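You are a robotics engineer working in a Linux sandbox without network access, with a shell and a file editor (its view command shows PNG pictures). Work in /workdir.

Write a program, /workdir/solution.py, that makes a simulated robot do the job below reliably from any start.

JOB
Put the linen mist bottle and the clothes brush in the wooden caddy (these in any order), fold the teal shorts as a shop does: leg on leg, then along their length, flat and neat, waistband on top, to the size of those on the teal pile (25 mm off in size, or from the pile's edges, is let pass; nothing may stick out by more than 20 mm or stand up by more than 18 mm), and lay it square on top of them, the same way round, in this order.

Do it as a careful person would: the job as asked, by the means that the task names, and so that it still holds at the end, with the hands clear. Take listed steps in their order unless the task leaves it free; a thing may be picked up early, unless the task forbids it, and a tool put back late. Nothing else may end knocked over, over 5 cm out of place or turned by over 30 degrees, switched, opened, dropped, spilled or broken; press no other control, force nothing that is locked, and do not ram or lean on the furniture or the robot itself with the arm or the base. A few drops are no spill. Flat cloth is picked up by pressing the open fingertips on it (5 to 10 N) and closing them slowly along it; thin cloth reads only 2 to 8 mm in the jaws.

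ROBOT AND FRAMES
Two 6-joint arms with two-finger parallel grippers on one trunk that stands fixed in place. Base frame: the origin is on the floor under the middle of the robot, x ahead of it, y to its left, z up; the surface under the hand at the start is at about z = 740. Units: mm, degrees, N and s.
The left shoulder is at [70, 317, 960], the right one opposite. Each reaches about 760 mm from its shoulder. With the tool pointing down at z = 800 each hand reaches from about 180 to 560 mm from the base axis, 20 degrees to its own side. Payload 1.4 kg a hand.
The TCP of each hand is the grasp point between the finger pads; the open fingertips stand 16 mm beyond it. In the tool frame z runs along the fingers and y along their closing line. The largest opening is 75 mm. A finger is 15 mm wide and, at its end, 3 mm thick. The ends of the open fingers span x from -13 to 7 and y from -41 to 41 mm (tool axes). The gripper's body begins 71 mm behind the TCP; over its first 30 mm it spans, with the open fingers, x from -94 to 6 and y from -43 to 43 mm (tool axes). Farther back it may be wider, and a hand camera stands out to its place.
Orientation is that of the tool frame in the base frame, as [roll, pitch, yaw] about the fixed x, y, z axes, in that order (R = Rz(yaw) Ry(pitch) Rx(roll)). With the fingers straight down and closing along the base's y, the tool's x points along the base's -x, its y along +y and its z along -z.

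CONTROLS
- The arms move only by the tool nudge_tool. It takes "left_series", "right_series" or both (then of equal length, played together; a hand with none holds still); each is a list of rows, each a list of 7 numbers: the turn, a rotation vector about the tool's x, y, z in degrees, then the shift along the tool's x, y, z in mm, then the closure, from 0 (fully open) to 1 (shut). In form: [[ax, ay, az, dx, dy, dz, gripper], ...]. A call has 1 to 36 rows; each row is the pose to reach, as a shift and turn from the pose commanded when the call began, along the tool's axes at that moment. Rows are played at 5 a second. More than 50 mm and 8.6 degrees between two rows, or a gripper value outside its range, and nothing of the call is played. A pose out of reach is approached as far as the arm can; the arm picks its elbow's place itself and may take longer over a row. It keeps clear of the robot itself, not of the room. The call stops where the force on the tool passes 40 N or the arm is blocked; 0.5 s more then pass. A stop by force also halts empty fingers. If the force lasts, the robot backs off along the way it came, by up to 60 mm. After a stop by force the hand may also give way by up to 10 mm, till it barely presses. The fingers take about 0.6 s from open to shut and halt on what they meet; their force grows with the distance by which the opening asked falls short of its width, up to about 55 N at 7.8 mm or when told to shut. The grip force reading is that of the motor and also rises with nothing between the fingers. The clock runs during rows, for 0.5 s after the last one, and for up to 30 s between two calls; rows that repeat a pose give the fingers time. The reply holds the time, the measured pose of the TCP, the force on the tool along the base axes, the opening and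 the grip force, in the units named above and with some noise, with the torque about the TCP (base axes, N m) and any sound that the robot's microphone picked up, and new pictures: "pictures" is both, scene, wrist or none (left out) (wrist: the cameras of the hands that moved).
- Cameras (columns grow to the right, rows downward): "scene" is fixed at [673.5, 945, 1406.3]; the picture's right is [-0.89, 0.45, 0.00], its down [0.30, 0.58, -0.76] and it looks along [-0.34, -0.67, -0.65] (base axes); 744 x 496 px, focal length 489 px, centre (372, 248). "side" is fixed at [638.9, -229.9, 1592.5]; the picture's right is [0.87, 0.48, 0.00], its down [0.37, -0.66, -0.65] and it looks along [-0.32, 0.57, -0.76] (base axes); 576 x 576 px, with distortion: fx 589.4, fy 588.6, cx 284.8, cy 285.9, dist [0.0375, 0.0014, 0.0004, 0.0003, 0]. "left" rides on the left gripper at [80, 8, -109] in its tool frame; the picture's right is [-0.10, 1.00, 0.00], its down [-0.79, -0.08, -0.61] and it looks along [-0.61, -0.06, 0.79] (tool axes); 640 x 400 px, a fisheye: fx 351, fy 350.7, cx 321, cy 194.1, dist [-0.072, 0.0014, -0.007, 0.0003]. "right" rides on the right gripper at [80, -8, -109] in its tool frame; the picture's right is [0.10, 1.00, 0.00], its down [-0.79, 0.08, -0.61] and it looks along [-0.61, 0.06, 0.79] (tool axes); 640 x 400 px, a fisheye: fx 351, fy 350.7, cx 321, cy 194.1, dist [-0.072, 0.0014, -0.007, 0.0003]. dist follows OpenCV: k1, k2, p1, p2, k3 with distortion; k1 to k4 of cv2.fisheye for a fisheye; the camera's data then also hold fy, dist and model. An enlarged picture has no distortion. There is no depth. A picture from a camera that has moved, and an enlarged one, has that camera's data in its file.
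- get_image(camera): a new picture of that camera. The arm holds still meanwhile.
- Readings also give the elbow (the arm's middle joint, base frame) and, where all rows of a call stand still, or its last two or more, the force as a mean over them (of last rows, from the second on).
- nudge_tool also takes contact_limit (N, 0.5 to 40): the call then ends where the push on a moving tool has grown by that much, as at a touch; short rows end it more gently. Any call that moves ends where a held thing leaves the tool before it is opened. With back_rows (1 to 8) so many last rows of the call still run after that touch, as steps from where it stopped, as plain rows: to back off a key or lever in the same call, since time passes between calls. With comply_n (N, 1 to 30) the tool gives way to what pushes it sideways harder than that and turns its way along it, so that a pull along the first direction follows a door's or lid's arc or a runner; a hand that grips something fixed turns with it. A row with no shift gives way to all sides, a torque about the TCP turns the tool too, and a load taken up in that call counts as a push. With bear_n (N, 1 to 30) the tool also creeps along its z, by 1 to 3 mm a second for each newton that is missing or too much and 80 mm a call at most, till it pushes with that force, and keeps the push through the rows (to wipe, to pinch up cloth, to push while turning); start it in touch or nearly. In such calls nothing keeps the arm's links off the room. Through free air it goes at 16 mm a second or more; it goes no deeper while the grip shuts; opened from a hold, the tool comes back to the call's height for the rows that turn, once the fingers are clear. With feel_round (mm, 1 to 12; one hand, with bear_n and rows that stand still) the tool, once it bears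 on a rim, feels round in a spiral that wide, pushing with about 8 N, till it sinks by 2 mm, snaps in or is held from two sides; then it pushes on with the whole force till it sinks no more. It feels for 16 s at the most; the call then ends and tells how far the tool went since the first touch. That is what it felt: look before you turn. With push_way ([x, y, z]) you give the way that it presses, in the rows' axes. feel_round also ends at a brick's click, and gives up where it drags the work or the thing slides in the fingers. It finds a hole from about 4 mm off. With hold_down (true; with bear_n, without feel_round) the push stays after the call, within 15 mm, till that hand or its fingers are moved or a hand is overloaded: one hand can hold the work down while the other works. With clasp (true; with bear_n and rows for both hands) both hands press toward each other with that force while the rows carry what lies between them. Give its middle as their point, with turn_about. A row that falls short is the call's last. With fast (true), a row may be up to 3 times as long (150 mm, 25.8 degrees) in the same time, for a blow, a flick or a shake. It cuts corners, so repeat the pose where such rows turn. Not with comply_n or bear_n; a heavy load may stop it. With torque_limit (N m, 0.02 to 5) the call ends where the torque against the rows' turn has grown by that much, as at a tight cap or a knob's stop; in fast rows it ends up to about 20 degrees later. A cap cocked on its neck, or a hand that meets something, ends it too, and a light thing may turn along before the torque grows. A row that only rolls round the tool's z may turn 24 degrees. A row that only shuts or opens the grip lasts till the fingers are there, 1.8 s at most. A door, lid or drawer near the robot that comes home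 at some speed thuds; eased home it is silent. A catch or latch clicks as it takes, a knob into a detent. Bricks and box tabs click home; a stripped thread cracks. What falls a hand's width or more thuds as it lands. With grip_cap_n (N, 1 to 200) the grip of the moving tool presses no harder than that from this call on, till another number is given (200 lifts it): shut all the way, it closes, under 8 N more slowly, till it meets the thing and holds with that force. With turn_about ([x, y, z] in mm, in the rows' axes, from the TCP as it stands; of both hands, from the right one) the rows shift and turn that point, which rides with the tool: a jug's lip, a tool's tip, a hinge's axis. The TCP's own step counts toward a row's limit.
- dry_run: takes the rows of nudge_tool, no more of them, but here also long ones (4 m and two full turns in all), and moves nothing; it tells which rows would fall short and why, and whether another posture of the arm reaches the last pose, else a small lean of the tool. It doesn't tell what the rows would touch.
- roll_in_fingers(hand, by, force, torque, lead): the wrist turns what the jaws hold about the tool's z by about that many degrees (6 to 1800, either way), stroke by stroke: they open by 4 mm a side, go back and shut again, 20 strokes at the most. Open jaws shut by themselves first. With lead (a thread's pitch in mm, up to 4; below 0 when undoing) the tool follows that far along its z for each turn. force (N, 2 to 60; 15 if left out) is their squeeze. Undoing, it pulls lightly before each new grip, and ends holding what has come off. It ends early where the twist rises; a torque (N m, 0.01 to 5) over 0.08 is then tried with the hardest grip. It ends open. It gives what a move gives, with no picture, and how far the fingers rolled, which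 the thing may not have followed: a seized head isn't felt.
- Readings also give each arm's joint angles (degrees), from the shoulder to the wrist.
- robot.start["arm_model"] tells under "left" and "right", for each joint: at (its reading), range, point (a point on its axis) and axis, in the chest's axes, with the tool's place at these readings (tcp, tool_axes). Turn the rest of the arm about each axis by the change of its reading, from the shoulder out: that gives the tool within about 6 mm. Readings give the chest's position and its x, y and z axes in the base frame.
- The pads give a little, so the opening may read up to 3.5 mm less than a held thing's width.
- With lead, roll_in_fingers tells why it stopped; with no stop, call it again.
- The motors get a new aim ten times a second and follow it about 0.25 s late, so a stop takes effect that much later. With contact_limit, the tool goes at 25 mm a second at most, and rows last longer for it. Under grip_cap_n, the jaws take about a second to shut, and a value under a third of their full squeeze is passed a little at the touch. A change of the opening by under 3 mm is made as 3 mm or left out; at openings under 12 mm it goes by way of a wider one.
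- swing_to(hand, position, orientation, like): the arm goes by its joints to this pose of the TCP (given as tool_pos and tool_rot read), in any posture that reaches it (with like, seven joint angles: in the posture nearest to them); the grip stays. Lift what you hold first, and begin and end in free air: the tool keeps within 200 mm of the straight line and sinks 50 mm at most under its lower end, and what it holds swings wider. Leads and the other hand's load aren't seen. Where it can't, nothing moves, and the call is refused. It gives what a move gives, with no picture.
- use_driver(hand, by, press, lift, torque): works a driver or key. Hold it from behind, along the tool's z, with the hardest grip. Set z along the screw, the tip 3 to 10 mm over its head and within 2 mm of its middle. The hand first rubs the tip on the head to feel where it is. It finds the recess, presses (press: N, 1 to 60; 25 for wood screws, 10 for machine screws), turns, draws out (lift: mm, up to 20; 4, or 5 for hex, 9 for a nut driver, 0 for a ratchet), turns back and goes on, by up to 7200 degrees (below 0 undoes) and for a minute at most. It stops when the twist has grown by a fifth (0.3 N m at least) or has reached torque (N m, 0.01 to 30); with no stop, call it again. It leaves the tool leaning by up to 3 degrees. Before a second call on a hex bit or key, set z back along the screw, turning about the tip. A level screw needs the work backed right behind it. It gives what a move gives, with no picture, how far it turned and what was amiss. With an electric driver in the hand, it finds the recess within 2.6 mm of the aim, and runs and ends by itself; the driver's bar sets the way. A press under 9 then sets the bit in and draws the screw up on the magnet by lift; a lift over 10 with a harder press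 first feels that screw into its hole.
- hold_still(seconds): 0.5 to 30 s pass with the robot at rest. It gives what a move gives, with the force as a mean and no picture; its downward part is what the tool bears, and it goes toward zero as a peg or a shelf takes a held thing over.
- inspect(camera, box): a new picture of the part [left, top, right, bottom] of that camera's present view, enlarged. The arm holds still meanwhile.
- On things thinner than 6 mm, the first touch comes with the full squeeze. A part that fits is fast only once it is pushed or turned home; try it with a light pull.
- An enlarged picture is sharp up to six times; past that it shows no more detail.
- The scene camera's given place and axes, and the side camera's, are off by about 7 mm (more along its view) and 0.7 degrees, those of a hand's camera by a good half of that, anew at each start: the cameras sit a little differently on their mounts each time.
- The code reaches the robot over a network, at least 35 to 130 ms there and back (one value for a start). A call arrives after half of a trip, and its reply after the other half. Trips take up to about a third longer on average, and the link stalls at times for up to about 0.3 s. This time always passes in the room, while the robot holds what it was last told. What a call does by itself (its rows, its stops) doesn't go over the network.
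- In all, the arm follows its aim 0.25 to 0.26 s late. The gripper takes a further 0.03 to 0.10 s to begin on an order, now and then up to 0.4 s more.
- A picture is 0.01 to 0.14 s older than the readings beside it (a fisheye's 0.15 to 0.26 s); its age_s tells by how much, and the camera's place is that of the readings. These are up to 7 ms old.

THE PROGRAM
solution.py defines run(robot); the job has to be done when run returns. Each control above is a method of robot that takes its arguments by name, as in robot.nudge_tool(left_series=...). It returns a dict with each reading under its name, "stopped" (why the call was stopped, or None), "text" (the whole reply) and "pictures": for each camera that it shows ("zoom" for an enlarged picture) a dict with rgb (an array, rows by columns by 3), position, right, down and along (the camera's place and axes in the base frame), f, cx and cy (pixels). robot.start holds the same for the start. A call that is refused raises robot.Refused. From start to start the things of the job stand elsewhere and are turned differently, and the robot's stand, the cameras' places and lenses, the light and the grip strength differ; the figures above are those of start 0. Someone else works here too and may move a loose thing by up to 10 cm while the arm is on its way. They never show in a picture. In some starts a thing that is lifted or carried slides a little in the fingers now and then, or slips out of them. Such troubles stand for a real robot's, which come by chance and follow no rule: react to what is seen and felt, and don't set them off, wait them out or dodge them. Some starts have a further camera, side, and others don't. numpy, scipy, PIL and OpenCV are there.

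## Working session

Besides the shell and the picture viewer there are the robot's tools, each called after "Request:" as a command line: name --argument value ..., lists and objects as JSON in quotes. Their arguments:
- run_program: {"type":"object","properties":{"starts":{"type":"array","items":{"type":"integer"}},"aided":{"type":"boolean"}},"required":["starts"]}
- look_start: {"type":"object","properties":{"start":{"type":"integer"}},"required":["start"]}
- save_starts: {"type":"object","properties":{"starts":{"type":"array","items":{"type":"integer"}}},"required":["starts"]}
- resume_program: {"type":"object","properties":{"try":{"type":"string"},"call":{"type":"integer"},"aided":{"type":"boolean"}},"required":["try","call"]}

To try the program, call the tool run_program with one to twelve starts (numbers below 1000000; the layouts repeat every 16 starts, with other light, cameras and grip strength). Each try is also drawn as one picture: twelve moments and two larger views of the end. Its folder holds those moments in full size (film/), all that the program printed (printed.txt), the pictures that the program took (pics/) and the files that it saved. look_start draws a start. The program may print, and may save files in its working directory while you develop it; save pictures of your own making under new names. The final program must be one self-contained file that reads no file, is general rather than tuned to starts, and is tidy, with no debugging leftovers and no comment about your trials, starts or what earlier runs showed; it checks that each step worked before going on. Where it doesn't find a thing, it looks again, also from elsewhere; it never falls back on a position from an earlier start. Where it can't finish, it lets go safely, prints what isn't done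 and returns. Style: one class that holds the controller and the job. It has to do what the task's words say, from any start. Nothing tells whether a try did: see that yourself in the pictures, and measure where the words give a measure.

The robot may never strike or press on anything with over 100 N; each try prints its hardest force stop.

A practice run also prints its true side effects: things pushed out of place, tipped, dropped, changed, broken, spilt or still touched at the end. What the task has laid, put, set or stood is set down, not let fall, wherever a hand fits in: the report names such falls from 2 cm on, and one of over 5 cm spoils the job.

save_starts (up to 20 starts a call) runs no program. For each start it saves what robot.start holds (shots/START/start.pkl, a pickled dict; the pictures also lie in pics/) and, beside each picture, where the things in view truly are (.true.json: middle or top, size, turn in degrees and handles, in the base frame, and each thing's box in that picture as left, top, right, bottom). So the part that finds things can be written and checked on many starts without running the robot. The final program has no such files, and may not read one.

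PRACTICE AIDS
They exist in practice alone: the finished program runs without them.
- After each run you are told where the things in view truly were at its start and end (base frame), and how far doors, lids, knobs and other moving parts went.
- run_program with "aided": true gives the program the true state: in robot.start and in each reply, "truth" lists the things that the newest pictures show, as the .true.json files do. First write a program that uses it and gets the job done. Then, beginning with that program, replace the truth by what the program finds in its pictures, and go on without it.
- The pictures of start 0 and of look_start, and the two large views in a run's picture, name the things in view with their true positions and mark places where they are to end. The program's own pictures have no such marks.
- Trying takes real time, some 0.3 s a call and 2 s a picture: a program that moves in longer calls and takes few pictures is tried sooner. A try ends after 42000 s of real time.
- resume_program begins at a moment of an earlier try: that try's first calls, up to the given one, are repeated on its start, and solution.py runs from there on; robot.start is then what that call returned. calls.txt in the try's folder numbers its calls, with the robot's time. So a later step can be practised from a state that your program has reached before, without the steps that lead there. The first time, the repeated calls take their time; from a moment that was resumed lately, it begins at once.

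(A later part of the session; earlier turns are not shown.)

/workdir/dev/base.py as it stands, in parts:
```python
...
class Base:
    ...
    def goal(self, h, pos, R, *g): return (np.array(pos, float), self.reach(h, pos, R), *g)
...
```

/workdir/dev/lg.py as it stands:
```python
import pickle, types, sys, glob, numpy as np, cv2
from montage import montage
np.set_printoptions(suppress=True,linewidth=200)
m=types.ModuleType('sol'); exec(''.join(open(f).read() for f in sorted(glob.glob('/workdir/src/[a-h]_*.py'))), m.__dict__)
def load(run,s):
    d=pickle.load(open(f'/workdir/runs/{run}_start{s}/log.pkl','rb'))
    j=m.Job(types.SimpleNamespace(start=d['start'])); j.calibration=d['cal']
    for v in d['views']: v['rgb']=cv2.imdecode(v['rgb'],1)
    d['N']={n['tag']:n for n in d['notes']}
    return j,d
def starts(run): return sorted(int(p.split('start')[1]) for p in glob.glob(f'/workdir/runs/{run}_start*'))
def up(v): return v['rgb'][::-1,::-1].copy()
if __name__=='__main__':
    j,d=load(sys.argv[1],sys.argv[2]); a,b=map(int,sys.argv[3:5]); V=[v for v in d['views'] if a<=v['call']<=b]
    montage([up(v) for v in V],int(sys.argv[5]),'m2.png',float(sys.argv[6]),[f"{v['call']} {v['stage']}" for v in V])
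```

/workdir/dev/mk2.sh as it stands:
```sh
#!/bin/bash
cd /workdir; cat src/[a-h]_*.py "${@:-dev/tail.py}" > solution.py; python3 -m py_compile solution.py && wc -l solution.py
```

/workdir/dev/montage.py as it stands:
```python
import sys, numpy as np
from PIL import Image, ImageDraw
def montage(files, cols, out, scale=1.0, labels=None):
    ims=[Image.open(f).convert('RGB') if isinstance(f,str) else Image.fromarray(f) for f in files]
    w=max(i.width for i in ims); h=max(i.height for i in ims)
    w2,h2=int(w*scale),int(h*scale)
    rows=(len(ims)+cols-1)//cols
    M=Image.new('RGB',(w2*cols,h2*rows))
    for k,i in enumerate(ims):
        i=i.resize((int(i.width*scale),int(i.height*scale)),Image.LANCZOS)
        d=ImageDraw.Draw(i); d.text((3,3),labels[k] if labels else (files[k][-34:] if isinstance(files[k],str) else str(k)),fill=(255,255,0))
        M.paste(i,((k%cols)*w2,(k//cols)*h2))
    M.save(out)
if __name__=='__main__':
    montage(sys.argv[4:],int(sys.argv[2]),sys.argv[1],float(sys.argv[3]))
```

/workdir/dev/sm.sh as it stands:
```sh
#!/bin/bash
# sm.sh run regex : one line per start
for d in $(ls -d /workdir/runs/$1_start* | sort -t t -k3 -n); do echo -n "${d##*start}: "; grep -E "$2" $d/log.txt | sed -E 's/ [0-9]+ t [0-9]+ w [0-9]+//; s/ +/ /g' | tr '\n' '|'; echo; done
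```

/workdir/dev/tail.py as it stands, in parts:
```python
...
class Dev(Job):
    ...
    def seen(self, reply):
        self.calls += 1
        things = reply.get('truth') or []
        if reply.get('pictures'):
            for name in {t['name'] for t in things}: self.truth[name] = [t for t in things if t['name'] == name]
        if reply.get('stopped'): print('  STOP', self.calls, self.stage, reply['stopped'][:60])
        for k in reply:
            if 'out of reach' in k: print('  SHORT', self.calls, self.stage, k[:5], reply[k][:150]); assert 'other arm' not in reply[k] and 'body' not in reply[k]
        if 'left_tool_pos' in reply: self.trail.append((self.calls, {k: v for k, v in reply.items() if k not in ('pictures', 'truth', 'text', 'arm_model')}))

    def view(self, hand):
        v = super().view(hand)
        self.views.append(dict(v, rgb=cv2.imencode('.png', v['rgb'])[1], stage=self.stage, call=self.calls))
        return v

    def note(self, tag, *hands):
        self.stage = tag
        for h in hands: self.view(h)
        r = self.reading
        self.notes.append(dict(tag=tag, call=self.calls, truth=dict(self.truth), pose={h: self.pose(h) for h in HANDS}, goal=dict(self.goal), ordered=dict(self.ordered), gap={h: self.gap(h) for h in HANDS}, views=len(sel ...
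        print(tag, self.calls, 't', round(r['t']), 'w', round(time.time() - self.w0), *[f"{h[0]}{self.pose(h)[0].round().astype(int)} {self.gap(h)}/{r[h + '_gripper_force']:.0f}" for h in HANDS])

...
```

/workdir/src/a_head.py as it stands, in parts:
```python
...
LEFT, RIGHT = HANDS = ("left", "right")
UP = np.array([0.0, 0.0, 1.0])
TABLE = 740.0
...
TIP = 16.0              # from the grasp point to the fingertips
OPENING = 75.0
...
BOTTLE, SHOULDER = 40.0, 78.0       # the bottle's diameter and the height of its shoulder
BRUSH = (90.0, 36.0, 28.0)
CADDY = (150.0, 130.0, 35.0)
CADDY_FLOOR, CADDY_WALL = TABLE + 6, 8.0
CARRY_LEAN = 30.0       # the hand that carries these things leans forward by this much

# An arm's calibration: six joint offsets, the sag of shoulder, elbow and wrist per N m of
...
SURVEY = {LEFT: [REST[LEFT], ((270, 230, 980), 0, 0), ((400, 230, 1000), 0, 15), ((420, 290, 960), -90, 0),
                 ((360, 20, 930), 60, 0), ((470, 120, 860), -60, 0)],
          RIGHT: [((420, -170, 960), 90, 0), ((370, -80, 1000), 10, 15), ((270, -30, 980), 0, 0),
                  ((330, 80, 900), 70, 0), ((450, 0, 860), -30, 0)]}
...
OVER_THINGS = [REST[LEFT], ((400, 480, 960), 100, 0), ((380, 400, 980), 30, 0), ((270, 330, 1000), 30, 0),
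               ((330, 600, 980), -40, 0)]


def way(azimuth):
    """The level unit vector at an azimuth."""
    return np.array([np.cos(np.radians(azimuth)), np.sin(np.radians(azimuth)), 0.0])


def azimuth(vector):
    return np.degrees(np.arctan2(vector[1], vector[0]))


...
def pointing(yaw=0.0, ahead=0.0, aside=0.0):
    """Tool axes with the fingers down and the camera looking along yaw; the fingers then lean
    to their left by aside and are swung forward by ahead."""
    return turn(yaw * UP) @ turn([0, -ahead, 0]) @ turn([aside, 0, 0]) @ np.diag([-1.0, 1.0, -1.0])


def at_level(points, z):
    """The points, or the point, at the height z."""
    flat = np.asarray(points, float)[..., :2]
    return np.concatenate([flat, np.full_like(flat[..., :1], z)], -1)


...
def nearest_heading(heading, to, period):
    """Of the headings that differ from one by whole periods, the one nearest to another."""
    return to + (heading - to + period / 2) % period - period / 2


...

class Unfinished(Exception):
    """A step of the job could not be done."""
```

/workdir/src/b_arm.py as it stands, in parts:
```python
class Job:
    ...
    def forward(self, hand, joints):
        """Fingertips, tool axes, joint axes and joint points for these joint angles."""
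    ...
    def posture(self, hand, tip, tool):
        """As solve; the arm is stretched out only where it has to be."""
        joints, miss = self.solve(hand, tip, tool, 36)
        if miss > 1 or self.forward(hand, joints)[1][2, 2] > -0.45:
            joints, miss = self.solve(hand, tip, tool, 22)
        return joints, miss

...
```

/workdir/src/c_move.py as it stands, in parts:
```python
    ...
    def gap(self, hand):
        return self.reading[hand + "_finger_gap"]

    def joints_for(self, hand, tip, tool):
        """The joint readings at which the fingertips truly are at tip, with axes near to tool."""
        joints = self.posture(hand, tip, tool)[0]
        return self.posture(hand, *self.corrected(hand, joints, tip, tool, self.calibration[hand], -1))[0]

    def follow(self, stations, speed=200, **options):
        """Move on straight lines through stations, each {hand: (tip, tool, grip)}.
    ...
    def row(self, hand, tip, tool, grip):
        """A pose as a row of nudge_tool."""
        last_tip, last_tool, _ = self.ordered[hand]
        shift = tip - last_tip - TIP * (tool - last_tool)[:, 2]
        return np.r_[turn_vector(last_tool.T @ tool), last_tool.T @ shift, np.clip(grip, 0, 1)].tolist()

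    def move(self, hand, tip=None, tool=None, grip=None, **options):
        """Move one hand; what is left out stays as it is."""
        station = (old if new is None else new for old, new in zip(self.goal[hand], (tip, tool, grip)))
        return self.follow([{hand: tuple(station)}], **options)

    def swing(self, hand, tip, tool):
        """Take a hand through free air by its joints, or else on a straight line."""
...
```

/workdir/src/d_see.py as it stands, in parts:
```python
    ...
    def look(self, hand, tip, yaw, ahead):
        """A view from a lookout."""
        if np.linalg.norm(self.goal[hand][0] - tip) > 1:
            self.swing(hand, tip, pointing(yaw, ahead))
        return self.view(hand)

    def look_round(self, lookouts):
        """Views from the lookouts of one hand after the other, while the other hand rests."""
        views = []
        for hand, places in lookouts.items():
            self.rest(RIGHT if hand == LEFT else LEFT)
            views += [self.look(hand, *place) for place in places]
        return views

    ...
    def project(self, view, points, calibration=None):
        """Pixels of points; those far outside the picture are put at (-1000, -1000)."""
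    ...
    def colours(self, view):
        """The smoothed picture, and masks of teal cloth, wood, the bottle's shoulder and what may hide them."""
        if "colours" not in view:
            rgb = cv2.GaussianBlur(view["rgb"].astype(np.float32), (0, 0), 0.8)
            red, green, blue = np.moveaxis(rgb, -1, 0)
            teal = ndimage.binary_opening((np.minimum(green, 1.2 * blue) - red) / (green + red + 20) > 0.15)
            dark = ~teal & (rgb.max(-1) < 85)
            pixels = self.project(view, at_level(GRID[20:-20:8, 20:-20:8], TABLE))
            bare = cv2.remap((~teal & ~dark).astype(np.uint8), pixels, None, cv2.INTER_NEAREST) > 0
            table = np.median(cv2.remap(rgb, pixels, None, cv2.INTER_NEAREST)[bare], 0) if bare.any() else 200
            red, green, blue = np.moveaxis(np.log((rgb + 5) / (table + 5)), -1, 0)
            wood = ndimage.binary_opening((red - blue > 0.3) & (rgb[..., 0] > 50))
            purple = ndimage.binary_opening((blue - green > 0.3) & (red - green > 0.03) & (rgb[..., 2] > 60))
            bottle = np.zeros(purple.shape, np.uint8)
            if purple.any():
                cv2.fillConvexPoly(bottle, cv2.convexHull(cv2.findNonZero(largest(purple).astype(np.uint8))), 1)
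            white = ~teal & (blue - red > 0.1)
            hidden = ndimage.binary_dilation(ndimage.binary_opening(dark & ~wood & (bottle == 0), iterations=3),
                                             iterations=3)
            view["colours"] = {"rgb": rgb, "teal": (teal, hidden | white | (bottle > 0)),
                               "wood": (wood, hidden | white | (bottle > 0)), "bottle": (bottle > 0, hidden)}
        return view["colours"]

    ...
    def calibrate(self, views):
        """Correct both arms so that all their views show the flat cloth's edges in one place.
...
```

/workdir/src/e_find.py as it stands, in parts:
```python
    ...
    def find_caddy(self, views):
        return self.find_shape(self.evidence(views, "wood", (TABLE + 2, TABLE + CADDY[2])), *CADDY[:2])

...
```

View /workdir/dev/m2.png

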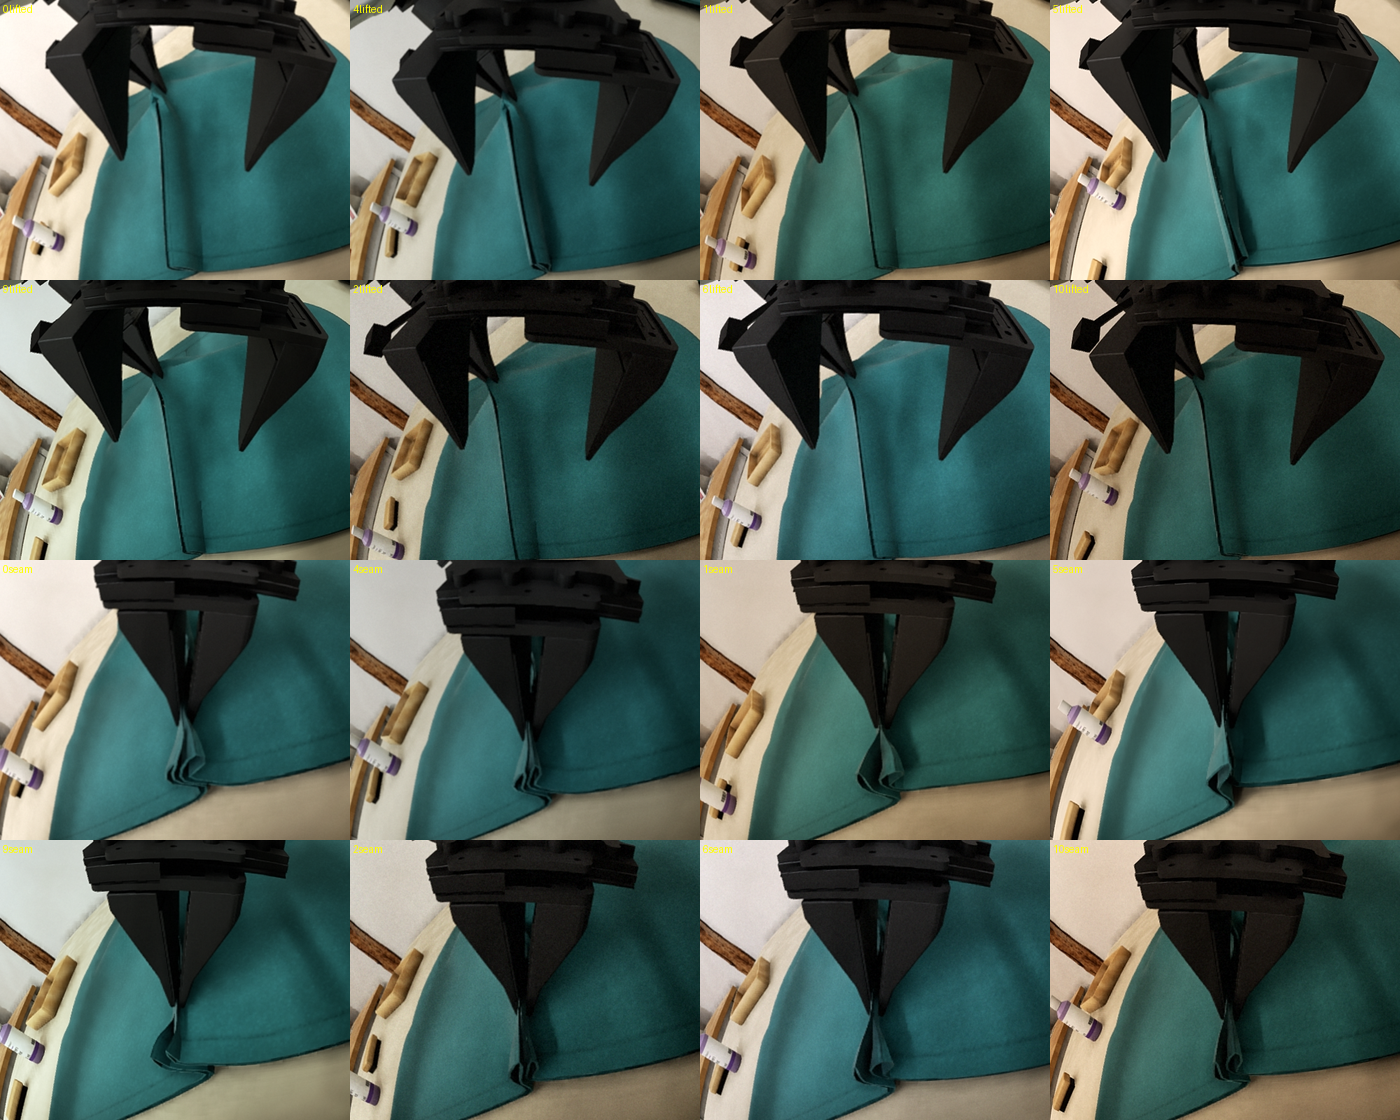

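```bash
cd /workdir; grep -n "dry_run" dev/*.py | head; grep -h -i -A1 "dry" runs/0[01]*/calls.txt | cut -c1-400 | head -8; grep -l "dry_run" runs/*/solution.py | head -20; cat dev/fake.py dev/off.py; cat runs/035_start*/log.txt | grep -E "STOP|SHORT" | cut -c1-220 | head -30
```

```text
dev/base.py:160:        return self.robot.dry_run(**args)['text']
dev/e1.py:5:    r = robot.dry_run(left_series=[[0,0,0,-700,0,100,0]]); print(r['text']); print([k for k in r])
dev/e5.py:13:        r = robot.dry_run(right_series=rows(R_, [a, b])); out.append(('body', j.pose(L), a, b, r['text']))
dev/e5.py:23:            r = robot.dry_run(right_series=rows(R_, [a, b])); out.append(('arm', j.pose(L), a, b, r['text']))
dev/tail.py:13:        for name in ('get_image', 'nudge_tool', 'swing_to', 'hold_still', 'dry_run', 'inspect'):
dev/x1.py:9:        return robot.dry_run(**s)['text']
1 0.1 s dry_run
2 1.2 s swing_to
--
3 2.3 s dry_run
4 2.4 s dry_run
5 2.5 s dry_run
6 2.6 s dry_run
7 2.6 s dry_run
runs/003_start4/solution.py
runs/007_start4/solution.py
runs/018_start4/solution.py
runs/019_start4/solution.py
runs/020_start4/solution.py
runs/021_start4/solution.py
runs/022_start4/solution.py
runs/023_start4/solution.py
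runs/024_start4/solution.py
runs/025_start4/solution.py
runs/026_start4/solution.py
runs/027_start4/solution.py
runs/028_start4/solution.py
runs/029_start4/solution.py
runs/030_start0/solution.py
runs/030_start1/solution.py
runs/030_start13/solution.py
runs/030_start14/solution.py
runs/030_start2/solution.py
runs/030_start3/solution.py
import pickle, types, time, sys, numpy as np
from scipy.spatial.transform import Rotation as Rot
m=types.ModuleType('sol'); exec(open('/workdir/solution.py').read(), m.__dict__)
PILES={0:(556,-411,-10),1:(463,-418,10),2:(405,-412,6),3:(581,-428,7),4:(560,-382,14),5:(497,-414,-9),9:(457,-409,12),13:(528,-407,4),14:(564,-398,-18)}
def pile(s):
    c=PILES[s]; return (np.array([c[0],c[1],0])-139*m.way(c[2])+158.5*m.way(c[2]+90),c[2],278,317)
class Fake:
    Refused=KeyError
    def __init__(s):
        s.start=pickle.load(open('/workdir/shots/4/start.pkl','rb')); s.r=dict(s.start); s.r['stopped']=None; s.rows=[]; s.j=None
    def put(s,h,p,R):
        s.r[h+'_tool_pos']=p; s.r[h+'_tool_rot']=Rot.from_matrix(R).as_euler('xyz',degrees=True)
        s.r[h+'_joint angles']=np.insert(s.j.solve(h,p+16*R[:,2],R,15)[0],2,0)
    def swing_to(s,hand,position,orientation,like): s.put(hand,np.array(position),Rot.from_euler('xyz',orientation,degrees=True).as_matrix()); s.r['t']+=1.5; return dict(s.r)
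    def nudge_tool(s,**k):
        for h in m.HANDS:
            if h+'_series' in k:
                a=np.array([[0]*7]+k[h+'_series']); assert len(a)<=37
                assert np.linalg.norm(np.diff(a[:,3:6],axis=0),axis=1).max()<=50,a
                Rs=Rot.from_rotvec(a[:,:3],degrees=True); assert np.degrees((Rs[:-1].inv()*Rs[1:]).magnitude()).max()<8.6
                R=Rot.from_euler('xyz',s.r[h+'_tool_rot'],degrees=True).as_matrix()
                s.put(h,s.r[h+'_tool_pos']+R@a[-1,3:6],R@Rs[-1].as_matrix()); s.r[h+'_finger_gap']=75*(1-a[-1,6]); n=len(a)-1
        s.r['t']+=.5+n/5
        return dict(s.r)
def job():
    f=Fake(); j=m.Dev(f); f.j=j; j.view=lambda h:None; return j
if __name__=='__main__':
    j=job(); A=np.array; t=time.process_time()
    j.fold_leg_on_leg((0,A([216,100,0.]),A([404,100,0.]),A([690,100,0.]),0))
    cloth=A([[a,b] for a in range(0,480,2) for b in range(0,274,2)])
    for s in (2,14):
        j.fold_onto_pile((A([730,266,0.]),0,cloth),pile(s))
    j.flatten(pile(14)); print(time.process_time()-t)
import pickle, sys, time, numpy as np, types
def build(*parts):
    m=types.ModuleType('sol'); exec(''.join(open('/workdir/src/'+p).read() for p in parts), m.__dict__); return m
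def offline(m,s,run='030'):
    V,am,chest=pickle.load(open(f'/workdir/runs/{run}_start{s}/views.pkl','rb'))
    st=pickle.load(open(f'/workdir/shots/{s%16}/start.pkl','rb')); st['arm_model']=am; st['chest position']=chest
    j=m.Job(types.SimpleNamespace(start=st)); views=[]
    for h,q,pos,rot,p in V:
        if h=='scene': continue
        T=m.Rotation.from_euler('xyz',rot,degrees=True).as_matrix()
        views.append(dict(p,hand=h,joints=q,read=(np.array(pos)+16*T[:,2],T)))
    return j,views
np.set_printoptions(suppress=True,linewidth=200)
  STOP 38 start stopped in row 2 (left hand): the force on the tool changed 
  STOP 68 start stopped in row 2 (left hand): the force on the tool changed 
  STOP 99 stowed stopped in row 8 (left hand): the held thing left the tool; 
  STOP 100 stowed stopped in row 3 (left hand): the held thing left the tool; 
  STOP 144 pile stopped in row 7 (right hand): the held thing left the tool;
  STOP 38 start stopped in row 4 (left hand): the force on the tool changed 
  STOP 64 start stopped in row 4 (left hand): the force on the tool changed 
  SHORT 82 start left  row 9 (row 9: the arm would meet the robot's body; short by 6.0 mm and 0.0 degrees)
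    if 'out of reach' in k: print('  SHORT', self.calls, self.stage, k[:5], reply[k][:150]); assert 'other arm' not in reply[k] and 'body' not in reply[k]
  SHORT 79 start left  row 9 (row 9: the arm would meet the robot's body; short by 3.0 mm and 0.0 degrees)
    if 'out of reach' in k: print('  SHORT', self.calls, self.stage, k[:5], reply[k][:150]); assert 'other arm' not in reply[k] and 'body' not in reply[k]
  STOP 38 start stopped in row 4 (left hand): the force on the tool changed 
  STOP 58 start stopped in row 1 (left hand): the held thing left the tool; 
  SHORT 31 start left  row 4 (row 4: the arm would meet the robot's body; short by 5.0 mm and 0.0 degrees)
    if 'out of reach' in k: print('  SHORT', self.calls, self.stage, k[:5], reply[k][:150]); assert 'other arm' not in reply[k] and 'body' not in reply[k]
  STOP 61 start stopped in row 4 (left hand): the force on the tool changed 
  STOP 82 start stopped in row 4 (left hand): the force on the tool changed 
  STOP 38 start stopped in row 4 (left hand): the force on the tool changed 
  STOP 57 start stopped in row 4 (left hand): the force on the tool changed 
  STOP 88 stowed stopped in row 11 (left hand): the held thing left the tool;
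  SHORT 102 waist right row 3 (row 3: the arm would meet the other arm; short by 11.0 mm and 6.0 degrees)
    if 'out of reach' in k: print('  SHORT', self.calls, self.stage, k[:5], reply[k][:150]); assert 'other arm' not in reply[k] and 'body' not in reply[k]
```

```bash
cd /workdir/dev; python3 -c "
from lg import *
for s in starts('035'):
    j,d=load('035',s)
    for n in d['notes'][:1]+d['notes'][-1:]:
        print(s,n['tag'],{k:[ (np.round(t.get('middle',t.get('top'))).tolist(),t.get('turn',t.get('yaw'))) for t in v] for k,v in n['truth'].items() if 'shorts' not in k or 'folded' in k})
print(d['notes'][0]['truth'])
"; sed -n 1,12p ../runs/035_start14/calls.txt | cut -c1-200
```

```text
1 1.6 s swing_to
2 2.6 s swing_to
3 2.7 s get_image
4 4.1 s swing_to
5 4.1 s get_image
6 5.1 s swing_to
7 5.2 s get_image
8 6.5 s swing_to
9 6.6 s get_image
10 8.5 s swing_to
11 8.5 s get_image
12 10.1 s swing_toAttributeError: 'NoneType' object has no attribute 'rint'

The above exception was the direct cause of the following exception:

Traceback (most recent call last):
  File "<string>", line 6, in <module>
    print(s,n['tag'],{k:[ (np.round(t.get('middle',t.get('top'))).tolist(),t.get('turn',t.get('yaw'))) for t in v] for k,v in n['truth'].items() if 'shorts' not in k or 'folded' in k})
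                           ~~~~~~~~^^^^^^^^^^^^^^^^^^^^^^^^^^^^^^
TypeError: loop of ufunc does not support argument 0 of type NoneType which has no callable rint method
```

```bash
cd /workdir; head -c 900 runs/003_start4/printed.txt; echo; echo ....; cat dev/x1.py; head -c 1200 runs/033_start9/printed.txt; head -c 600 runs/034_start9/printed.txt;  cd dev; python3 -c "
from lg import *
j,d=load('035',0); print(d['notes'][0]['truth']['wooden caddy'],d['notes'][0]['truth']['linen mist bottle'],d['notes'][0]['truth']['clothes brush'])
print([k for k in d['trail'][50][1]])
for r in (300,400,500,550,600,650,700):
  for z in (760,800,850):
    tip=np.array([60+r,300,z]); q,miss=j.posture('left',tip,m.pointing(0,0)); T=j.forward('left',q)[1]; print(r,z,round(miss),round(np.degrees(np.arccos(-T[2,2]))),end=' | ')
  print()
print(j.arms['left']['range'])
"
```

```text
[{'name': 'linen mist bottle', 'centre': [400.0, 465.0, 799.0], 'size': [40.0, 40.0, 118.0], 'yaw': -82.0, 'tilt': 0, 'foot_top_z': [740.0, 858.0]}, {'name': 'wooden caddy', 'top': [556.0, 512.0, 746.0], 'size': [114.0, 134.0], 'yaw': -114.0}, {'name': 'clothes brush', 'centre': [377.0, 578.0, 754.0], 'size': [90.0, 36.0, 28.0], 'yaw': 20.0, 'tilt': 0, 'foot_top_z': [740.0, 768.0]}, {'name': 'teal shorts', 'centre': [458.0, 100.0, 743.0], 'corners': [[699.0, 295.0, 751.0], [220.0, 417.0, 746.0], [220.0, -217.0, 746.0], [700.0, -98.0, 747.0]], 'top_z': 758.0, 'own_corners': [[220.0, 417.0, 746.0], [220.0, -217.0, 746.0], [700.0, -98.0, 747.0], [699.0, 295.0, 751.0]], 'lies_open': 1.0, 'neck': [700.0, 100.0, 742.0]}, {'name': 'wooden caddy', 'centre': [556.0, 512.0, 757.0], 'size': [130.0, 150.0, 35.0], 'yaw': -114.0, 'tilt': 0, 'foot_top_z': [740.0, 775.0]}]
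left hand would fall short: ro
....


def run(robot):
    import re
    j = Job(robot); j.rest(RIGHT); j.rest(LEFT); A = lambda *a: np.array(a, float)
    j.swing(LEFT, (560, 130, 860), pointing(0, 20)); j.swing(RIGHT, (280, -60, 860), pointing(0, 0, 30))
    def dry(*stations):
        s = {h + '_series': [j.row(h, *j.forward(h, j.posture(h, *st[h])[0])[:2], 0.5) for st in stations] for h in HANDS}
        return robot.dry_run(**s)['text']
    why = set()
    for rl, rr, rx in ((0, 30, 766), (0, 40, 766), (0, 30, 826), (10, 30, 766), (10, 30, 826)):
        R = (A(293, 107, rx), pointing(0, rl, rr)); out = []
        for z, ahead, aside in ((769, -6, 0), (769, -6, -12), (812, -6, -8), (812, -3, 0), (812, -6, -20), (850, 0, 0), (850, 0, -20)):
            T = pointing(0, ahead, aside); o = ''
            for x in range(410, 491, 10):
                t = dry({RIGHT: (A(293, 40, rx + 30), R[1]), LEFT: (A(540, 130, z), pointing(0, 10, aside))}, {RIGHT: R, LEFT: (A(540, 130, z), pointing(0, 10, aside))}, {RIGHT: R, LEFT: (A(x, 100, z), T)})
                o += 'X' if 'other arm' in t else 'o' if 'short' in t and 'row 3' in t else '.'
                if o[-1] == 'o': why.add(re.sub(r'[\d.]+ ', '', t)[:150])
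            out.append(o)
        print((rl, rr, rx), *out)
    print(why)
left hand would fall short: row 3 (row 3: the arm would meet the other arm; short by 40.0 mm and 3.0 degrees; another posture of the arm reaches the last pose)
(0, 30, 766) [384, 384, 474, 384, 384, 421, 425]
(0, 40, 766) [384, 384, 384, 384, 384, 418, 421]
(0, 30, 826) [384, 384, 384, 384, 384, 485, 485]
(-15, 30, 766) [459, 444, 455, 466, 455, 470, 474]
(15, 30, 766) [384, 384, 418, 384, 384, 384, 384]
(0, 30, 766) ......... ......... ......... X.XXXX... ......... X........ XX.......
(0, 40, 766) ......... ......... ......... ......... ......... X........ .........
(0, 30, 826) ......... ......... ......... ......... ......... .....XXX. .........
(10, 30, 766) ......... ......... ......... XXXX..... ......... .X....... .........
(10, 30, 826) ......... ......... ......... ......... ......... ......... .........
set()
[{'name': 'wooden caddy', 'top': [592.0, 499.0, 746.0], 'size': [114.0, 134.0], 'yaw': -76.0}, {'name': 'wooden caddy', 'centre': [592.0, 499.0, 757.0], 'size': [130.0, 150.0, 35.0], 'yaw': -76.0, 'tilt': 0, 'foot_top_z': [740.0, 775.0]}] [{'name': 'linen mist bottle', 'centre': [610.0, 529.0, 805.0], 'size': [40.0, 40.0, 118.0], 'yaw': -91.0, 'tilt': 0, 'foot_top_z': [746.0, 864.0]}] [{'name': 'clothes brush', 'centre': [582.0, 475.0, 760.0], 'size': [90.0, 36.0, 28.0], 'yaw': 16.0, 'tilt': 0, 'foot_top_z': [746.0, 774.0]}]
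['stopped', 't', 'left_tool_pos', 'left_tool_rot', 'left_contact_force', 'left_wrist_torque', 'left_finger_gap', 'left_gripper_force', 'left_joint angles', 'left_elbow', 'right_tool_pos', 'right_tool_rot', 'right_contact_force', 'right_wrist_torque', 'right_finger_gap', 'right_gripper_force', 'right_joint angles', 'right_elbow', 'chest position', 'chest axes']
300 760 0 0 | 300 800 0 0 | 300 850 0 0 | 
400 760 0 0 | 400 800 0 0 | 400 850 0 0 | 
500 760 0 5 | 500 800 0 6 | 500 850 0 9 | 
550 760 0 16 | 550 800 0 17 | 550 850 0 20 | 
600 760 0 27 | 600 800 0 28 | 600 850 0 30 | 
650 760 0 38 | 650 800 0 39 | 650 850 0 41 | 
700 760 0 52 | 700 800 0 52 | 700 850 0 53 | 
[[-148.  173.]
 [ -88.  118.]
 [   2.  175.]
 [ -88.   88.]
 [   2.  178.]
 [-118.  118.]]
```

```bash
cd /workdir && python3 - <<'EOF'
import re
p='src/a_head.py'; s=open(p).read()
s=s.replace('''class Unfinished(Exception):
    """A step of the job could not be done."""


''','')
s=s.replace('''CARRY_LEAN = 30.0       # the hand that carries these things leans forward by this much
''','')
s=s.replace('''               ((330, 600, 980), -40, 0)]
''','''               ((330, 600, 980), -40, 0)]
WATCH = ((420, 170, 1040), 65, 32)      # from here the right hand keeps the caddy in sight
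''')
open(p,'w').write(s)
p='src/d_see.py'; s=open(p).read()
s=s.replace("(blue - green > 0.3) & (red - green > 0.03) & (rgb[..., 2] > 60))","(blue - green > 0.18) & (red - green > 0.03) & (blue > red)\n                                            & (rgb[..., 2] > 60))")
open(p,'w').write(s)
p='src/c_move.py'; s=open(p).read()
s=s.replace('''    def move(self, hand, tip=None''','''    def passable(self, hand, tips, tool):
        """Tells whether an arm gets to these places without meeting the robot."""
        rows = [self.row(hand, *self.forward(hand, self.joints_for(hand, tip, tool))[:2], 0) for tip in tips]
        return "would meet" not in self.robot.dry_run(**{hand + "_series": rows})["text"]

    def move(self, hand, tip=None''')
open(p,'w').write(s)
EOF
cat > src/f_things.py <<'EOF'

    # ---- the bottle and the brush ----

    def seek(self, find):
        """Look for a thing from one lookout after the other. Returns what find does."""
        views = []
        for lookout in OVER_THINGS:
            views.append(self.look(LEFT, *lookout))
            found = find(views[-1:]) or len(views) > 1 and find(views)
            if found:
                return found
        return None

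    def seek_caddy(self):
        self.caddy = self.seek(self.find_caddy)
        if not self.caddy:
            raise RuntimeError("the caddy was not found")

    def caddy_moved(self):
        """Look at the caddy with the free hand, and take note if it stands elsewhere."""
        seen = self.find_caddy([self.look(RIGHT, *WATCH)])
        print("   watch", seen and (seen[0].round(), seen[1]), self.caddy[0].round(), self.caddy[1])
        moved = bool(seen) and (np.linalg.norm(seen[0] - self.caddy[0]) > 16
                                or abs(nearest_heading(seen[1] - self.caddy[1], 0, 90)) > 15)
        if moved:
            self.caddy = seen
        return moved

    def in_caddy(self, points):
        middle, heading = self.caddy
        return ((np.abs((points - middle) @ way(heading)) < CADDY[0] / 2)
                & (np.abs((points - middle) @ way(heading + 90)) < CADDY[1] / 2))

    def bearing(self, point):
        """The azimuth at which the left arm reaches for a point."""
        return azimuth(point - self.arms[LEFT]["points"][0])

    def room_for(self, thing):
        """Where in the caddy a thing goes, and the heading of the hand that puts it there: the
        bottle in a far corner, the brush along the other side."""
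        middle, heading = self.caddy
        yaw = nearest_heading(heading, self.bearing(middle), 90)
        along, across = np.array(CADDY[:2])[::1 if round((yaw - heading) / 90) % 2 == 0 else -1] / 2 - CADDY_WALL
        if thing == "bottle":
            place = middle + (along - BOTTLE / 2 - 10) * way(yaw) + (across - BOTTLE / 2 - 10) * way(yaw + 90)
            return place, self.bearing(place)
        return middle - (along - BRUSH[0] / 2 - 13) * way(yaw) - (across - BRUSH[1] / 2 - 16) * way(yaw + 90), yaw

    def hold_for(self, thing, middle, heading):
        """Yaw and forward swing of a hand that gets to a thing and can also set it down level."""
        room = self.room_for(thing)[0]
        tool = self.forward(LEFT, self.joints_for(LEFT, at_level(room, middle[2]), pointing(self.bearing(room))))[1]
        needed = np.clip(np.degrees(np.arccos(-tool[2, 2])) + 3, 20, 45)
        yaws = (self.bearing(middle) - np.array([0, 30, 60]) if thing == "bottle"
                else [nearest_heading(heading, self.bearing(middle) - 20, 180)])
        for lean in np.arange(needed, -10, -10):
            for yaw in yaws:
                tool = pointing(yaw, lean)
                tips = [middle - 64 * tool[:, 2] + 50 * UP, middle - 75 * tool[:, 2], middle, middle + 60 * UP]
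                if self.passable(LEFT, tips, tool):
                    return yaw, lean
        raise RuntimeError(f"the {thing} is out of reach")

    def pick_up(self, middle, tool, find, width):
        """Take hold of a thing if a last look from close by shows it still there. Tells whether it is held."""
        before = middle - 64 * tool[:, 2]
        self.swing(LEFT, at_level(before, TABLE + 190), tool)
        self.move(LEFT, before, grip=0)
        again = find([self.view(LEFT)])
        self.note("before")
        if again and np.linalg.norm((again[0] - middle)[:2]) < 14 and self.move(LEFT, middle + TIP * tool[:, 2], speed=120):
            self.move(LEFT, grip=1, grip_cap_n=30)
            if abs(self.gap(LEFT) - width) < 7:
                return True
        self.let_go(0)
        return False

    def let_go(self, grip):
        """Open the left hand this far and draw it back and up."""
        self.move(LEFT, grip=grip, grip_cap_n=200)
        back = self.goal[LEFT][0] - 70 * self.goal[LEFT][1][:, 2]
        self.follow([{LEFT: (tip, self.goal[LEFT][1], grip)} for tip in (back, at_level(back, TABLE + 190))])
        self.move(LEFT, grip=0)

    def set_down(self, thing, height, lean, width):
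        """Carry the held thing to its room in the caddy and set it down. Tells whether it was
        held all the way."""
        def over(lift):
            place, yaw = self.room_for(thing)
            tool = pointing(yaw, lean)
            return [{LEFT: (at_level(place, height + lift) + TIP * tool[:, 2], tool, 1)}]

        def held():
            return self.gap(LEFT) > width - 10

        clear, floor = CADDY[2] + 14, CADDY_FLOOR - TABLE
        self.move(LEFT, self.goal[LEFT][0] + clear * UP, speed=120)
        self.caddy_moved()
        for _ in range(4):
            if not held() or self.follow(over(clear), speed=150) and not self.caddy_moved():
                break
        self.note("over")
        if held() and self.follow(over(floor + 10), speed=60):
            self.follow(over(floor - 5), speed=25, contact_limit=8)
        self.note("down")
        arrived = held()
        self.let_go(1 - (width + 12) / OPENING)
        return arrived

    def stow(self, thing, find, height, width):
        """Put a thing in the caddy; it is held at this height, where it has this width."""
        put = False
        for _ in range(6):
            self.seek_caddy()
            found = self.seek(find)
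            self.note(thing); print("   found", found, self.caddy)
            if self.in_caddy(found[0]) if found else put:
                return
            if not found:
                break
            middle = at_level(found[0], height)
            yaw, lean = self.hold_for(thing, middle, found[1])
            print("   hold", round(yaw), round(lean))
            put = self.pick_up(middle, pointing(yaw, lean), find, width) and self.set_down(thing, height, lean, width)
        raise RuntimeError(f"the {thing} is not in the caddy")
EOF
cat > dev/x4.py <<'EOF'

def work(self):
    views = self.look_round(SURVEY)
    self.calibrate(views)
    self.look(RIGHT, *WATCH)
    self.stow("bottle", self.find_bottle, TABLE + 72, BOTTLE)
    self.stow("brush", self.find_brush, TABLE + 21, BRUSH[1])
    self.note("stowed")
Dev.work = work
EOF
python3 - <<'EOF'
p='/workdir/dev/tail.py'; s=open(p).read()
s=s.replace("if 'out of reach' in k: print(","if 'out of reach' in k: print(").replace("; assert 'other arm' not in reply[k] and 'body' not in reply[k]","")
s=s.replace("            for name in {t['name'] for t in things}: self.truth[name] = [t for t in things if t['name'] == name]","""            for name in {t['name'] for t in things}:
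                new = [t for t in things if t['name'] == name]; old = self.truth.get(name); self.truth[name] = new
                c = lambda t: np.array(t.get('centre', t.get('top')))
                if old and name != 'teal shorts' and len(old) == len(new) and np.linalg.norm(c(old[0]) - c(new[0])) > 8: print('  MOVED', self.calls, name, c(old[0]), c(new[0]), new[0].get('yaw'), new[0].get('tilt'))""")
open(p,'w').write(s)
EOF
dev/mk2.sh dev/tail.py dev/x4.py
```

```text
932 solution.py
```

Request:
run_program --starts '[2,14]' --aided true

```text
start 2: the program ran to its end; ended at 76 s after 91 calls; force stops 0; side effects: none; picture: runs/038_start2/film.png
truly, at the start (base frame, mm): linen mist bottle middle [288.0, 453.0, 799.0], turned -79.0 degrees; wooden caddy top [581.0, 505.0, 746.0], turned -92.0 degrees; clothes brush middle [392.0, 534.0, 754.0], turned 22.0 degrees; teal shorts middle [458.0, 100.0, 743.0], its own corners (two of the hem, then the upper outer ends) [[220.0, 417.0, 746.0], [220.0, -217.0, 746.0], [700.0, -98.0, 747.0], [699.0, 295.0, 751.0]], the middle of its top edge [700.0, 100.0, 742.0], 100% lying open; wooden caddy middle [581.0, 505.0, 757.0], turned -92.0 degrees
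truly, at the end (base frame, mm): linen mist bottle middle [288.0, 453.0, 799.0], turned -79.0 degrees; wooden caddy top [581.0, 505.0, 746.0], turned -92.0 degrees; clothes brush middle [392.0, 534.0, 754.0], turned 22.0 degrees; teal shorts middle [458.0, 100.0, 743.0], its own corners (two of the hem, then the upper outer ends) [[220.0, 417.0, 746.0], [220.0, -217.0, 746.0], [700.0, -98.0, 747.0], [699.0, 295.0, 751.0]], the middle of its top edge [700.0, 100.0, 742.0], 100% lying open; wooden caddy middle [581.0, 505.0, 757.0], turned -92.0 degrees
CRASH

start 14: the program ran to its end; ended at 127 s after 129 calls; force stops 1, the hardest at 40 N; side effects: none; picture: runs/038_start14/film.png
truly, at the start (base frame, mm): linen mist bottle middle [365.0, 466.0, 799.0], turned -116.0 degrees; wooden caddy top [563.0, 515.0, 746.0], turned -88.0 degrees; clothes brush middle [352.0, 582.0, 754.0], turned 23.0 degrees; teal shorts middle [458.0, 100.0, 743.0], its own corners (two of the hem, then the upper outer ends) [[220.0, 417.0, 746.0], [220.0, -217.0, 746.0], [700.0, -98.0, 747.0], [699.0, 295.0, 751.0]], the middle of its top edge [700.0, 100.0, 742.0], 100% lying open; wooden caddy middle [563.0, 515.0, 757.0], turned -88.0 degrees
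truly, at the end (base frame, mm): linen mist bottle middle [580.0, 510.0, 805.0], turned -123.0 degrees; wooden caddy top [563.0, 515.0, 746.0], turned -88.0 degrees; clothes brush middle [532.0, 454.0, 789.0], turned -2.0 degrees; teal shorts middle [458.0, 100.0, 743.0], its own corners (two of the hem, then the upper outer ends) [[220.0, 417.0, 746.0], [220.0, -217.0, 746.0], [700.0, -98.0, 747.0], [699.0, 295.0, 751.0]], the middle of its top edge [700.0, 100.0, 742.0], 100% lying open; wooden caddy middle [563.0, 515.0, 757.0], turned -88.0 degrees
CRASH
```

```bash
cd /workdir; cat runs/038_start*/log.txt | cut -c1-170 | sed -E 's/ r\[.*//'
```

```text
bottle 28 t 21 w 34 l[ 261  458 1002] 75.0/0
   found (array([360., 462.,   0.]), -90) (array([556., 508.,   0.]), 0)
   hold 28 30
before 32 t 24 w 37 l[332 446 868] 75.0/0
  MOVED 36 linen mist bottle [365. 466. 799.] [362. 466. 844.] -116.0 1
   watch (array([534., 474.,   0.]), 0) [556. 508.   0.] 0
  MOVED 38 linen mist bottle [362. 466. 844.] [573. 507. 850.] -122.0 0
   watch (array([536., 470.,   0.]), -3) [534. 474.   0.] 0
over 38 t 33 w 51 l[578 504 847] 37.8/28
down 40 t 36 w 57 l[576 504 802] 37.8/27
  MOVED 45 linen mist bottle [573. 507. 850.] [572. 507. 805.] -123.0 0
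bottle 46 t 41 w 64 l[ 259  469 1001] 74.7/0
   found (array([574., 500.,   0.]), -90) (array([552., 506.,   0.]), 0)
brush 48 t 41 w 68 l[ 259  469 1001] 74.7/0
   found (array([348., 576.,   0.]), 21) (array([556., 508.,   0.]), 0)
   hold 21 20
before 52 t 45 w 71 l[327 570 821] 74.7/0
  MOVED 56 clothes brush [352. 582. 754.] [352. 580. 801.] 22.0 0
   watch (array([536., 474.,   0.]), -3) [556. 508.   0.] 0
  MOVED 58 clothes brush [352. 580. 801.] [533. 454. 809.] -2.0 1
   watch (array([538., 476.,   0.]), 0) [536. 474.   0.] -3
over 58 t 54 w 86 l[532 451 797] 35.4/28
down 60 t 58 w 91 l[534 450 759] 34.8/24
  MOVED 65 clothes brush [533. 454. 809.] [532. 454. 789.] -2.0 0
  MOVED 65 linen mist bottle [572. 507. 805.] [576. 517. 805.] -121.0 0
brush 68 t 65 w 102 l[400 480 961] 74.7/0
   found (array([626., 492.,   0.]), -87) (array([548., 498.,   0.]), -87)
   hold -87 20
  STOP 71 brush stopped in row 3 (left hand): the force on the tool passed i
before 72 t 69 w 107 l[623 516 881] 74.7/0
brush 80 t 77 w 120 l[399 479 961] 74.7/0
   found (array([618., 484.,   0.]), 81) (array([528., 492.,   0.]), -87)
   hold 81 20
before 84 t 80 w 124 l[614 461 825] 74.7/0
brush 90 t 86 w 132 l[ 259  470 1003] 74.7/0
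   found (array([596., 558.,   0.]), 0) (array([526., 486.,   0.]), -90)
   hold 0 20
  MOVED 94 linen mist bottle [576. 517. 805.] [580. 510. 805.] -123.0 0
before 94 t 90 w 136 l[573 557 824] 74.7/0
brush 106 t 104 w 154 l[ 269  330 1001] 74.7/0
   found (array([614., 470.,   0.]), 69) (array([526., 492.,   0.]), -90)
   hold 69 20
before 110 t 107 w 157 l[605 448 827] 74.7/0
brush 122 t 120 w 174 l[ 269  330 1002] 74.7/0
   found (array([616., 470.,   0.]), 78) (array([528., 488.,   0.]), -87)
   hold 78 20
before 126 t 124 w 178 l[611 449 824] 74.7/0
Traceback (most recent call last):
  File "solution.py", line 920, in run
    job.work()
    ~~~~~~~~^^
  File "solution.py", line 930, in work
    self.stow("brush", self.find_brush, TABLE + 21, BRUSH[1])
    ~~~~~~~~~^^^^^^^^^^^^^^^^^^^^^^^^^^^^^^^^^^^^^^^^^^^^^^^^
  File "solution.py", line 710, in stow
    raise RuntimeError(f"the {thing} is not in the caddy")
RuntimeError: the brush is not in the caddy
bottle 28 t 21 w 34 l[ 261  454 1006] 75.0/0
   found (array([288., 450.,   0.]), -90) (array([580., 500.,   0.]), -3)
   hold 33 35
before 32 t 25 w 37 l[259 427 865] 75.0/0
  SHORT 33 before left  row 4 (row 4: the arm would meet the robot's body; short by 17.0 mm and 0.0 degrees)
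bottle 39 t 30 w 46 l[ 260  469 1001] 75.0/0
   found (array([286., 450.,   0.]), -90) (array([574., 500.,   0.]), -3)
   hold 34 33
before 43 t 34 w 49 l[257 427 864] 75.0/0
  SHORT 44 before left  row 4 (row 4: the arm would meet the robot's body; short by 14.0 mm and 0.0 degrees)
bottle 50 t 40 w 57 l[ 260  469 1001] 75.0/0
   found (array([286., 450.,   0.]), -90) (array([576., 500.,   0.]), -3)
   hold 34 34
before 54 t 43 w 60 l[258 428 865] 75.0/0
  SHORT 55 before left  row 4 (row 4: the arm would meet the robot's body; short by 15.0 mm and 0.0 degrees)
bottle 61 t 49 w 68 l[ 260  469 1001] 75.0/0
   found (array([286., 450.,   0.]), -90) (array([572., 500.,   0.]), -3)
   hold 34 33
before 65 t 52 w 71 l[257 427 865] 75.0/0
  SHORT 66 before left  row 4 (row 4: the arm would meet the robot's body; short by 13.0 mm and 0.0 degrees)
bottle 72 t 58 w 80 l[ 260  469 1001] 75.0/0
   found (array([286., 450.,   0.]), -90) (array([576., 500.,   0.]), -3)
   hold 34 34
before 76 t 62 w 83 l[258 426 866] 75.0/0
  SHORT 77 before left  row 4 (row 4: the arm would meet the robot's body; short by 14.0 mm and 0.0 degrees)
bottle 83 t 67 w 91 l[ 260  469 1002] 75.0/0
   found (array([286., 450.,   0.]), -90) (array([578., 500.,   0.]), -3)
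   hold 34 34
before 87 t 71 w 94 l[257 426 866] 75.0/0
  SHORT 88 before left  row 4 (row 4: the arm would meet the robot's body; short by 15.0 mm and 0.0 degrees)
Traceback (most recent call last):
  File "solution.py", line 920, in run
    job.work()
    ~~~~~~~~^^
  File "solution.py", line 929, in work
    self.stow("bottle", self.find_bottle, TABLE + 72, BOTTLE)
    ~~~~~~~~~^^^^^^^^^^^^^^^^^^^^^^^^^^^^^^^^^^^^^^^^^^^^^^^^
  File "solution.py", line 710, in stow
    raise RuntimeError(f"the {thing} is not in the caddy")
RuntimeError: the bottle is not in the caddy
```

```bash
cd /workdir/dev; cat > t9.py <<'EOF'
from lg import *
run,s=sys.argv[1:3]; calls=list(map(int,sys.argv[3:]))
j,d=load(run,s); ims=[];lab=[]
print([(v['call'],v['hand'][0]) for v in d['views']][11:30])
for c in calls:
    v=min(d['views'],key=lambda v:abs(v['call']-c))
    im=v['rgb'].copy(); mask,hid=j.colours(v)['wood']
    for M,col in ((mask,(255,0,0)),(hid,(0,0,255))): cv2.drawContours(im,cv2.findContours(M.astype(np.uint8),cv2.RETR_LIST,cv2.CHAIN_APPROX_NONE)[0],-1,col,1)
    t=[t for t in d['notes'][0]['truth']['wooden caddy'] if 'centre' in t][0]
    for z in (740,775):
        P=np.array([m.at_level(np.array(t['centre'])+a*65*m.way(t['yaw'])+b*75*m.way(t['yaw']+90),z) for a,b in((1,1),(1,-1),(-1,-1),(-1,1))])
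        px=j.project(v,P); cv2.polylines(im,[px.astype(np.int32)],True,(0,255,0),1)
    cx,cy=np.clip(px.mean(0).astype(int),[120,90],[520,310]); ims.append(cv2.resize(im[cy-90:cy+90,cx-120:cx+120][::-1,::-1],None,fx=2,fy=2)); lab.append(f"{v['call']} {v['hand']}")
montage(ims,3,'m2.png',1,lab)
EOF
python3 t9.py 038 14 27 36 38 47 68 90
```

```text
[(26, 'r'), (27, 'l'), (28, 'l'), (32, 'l'), (36, 'r'), (38, 'r'), (45, 'l'), (46, 'l'), (47, 'l'), (48, 'l'), (52, 'l'), (56, 'r'), (58, 'r'), (65, 'l'), (66, 'l'), (68, 'l'), (72, 'l'), (77, 'l'), (78, 'l')]
```

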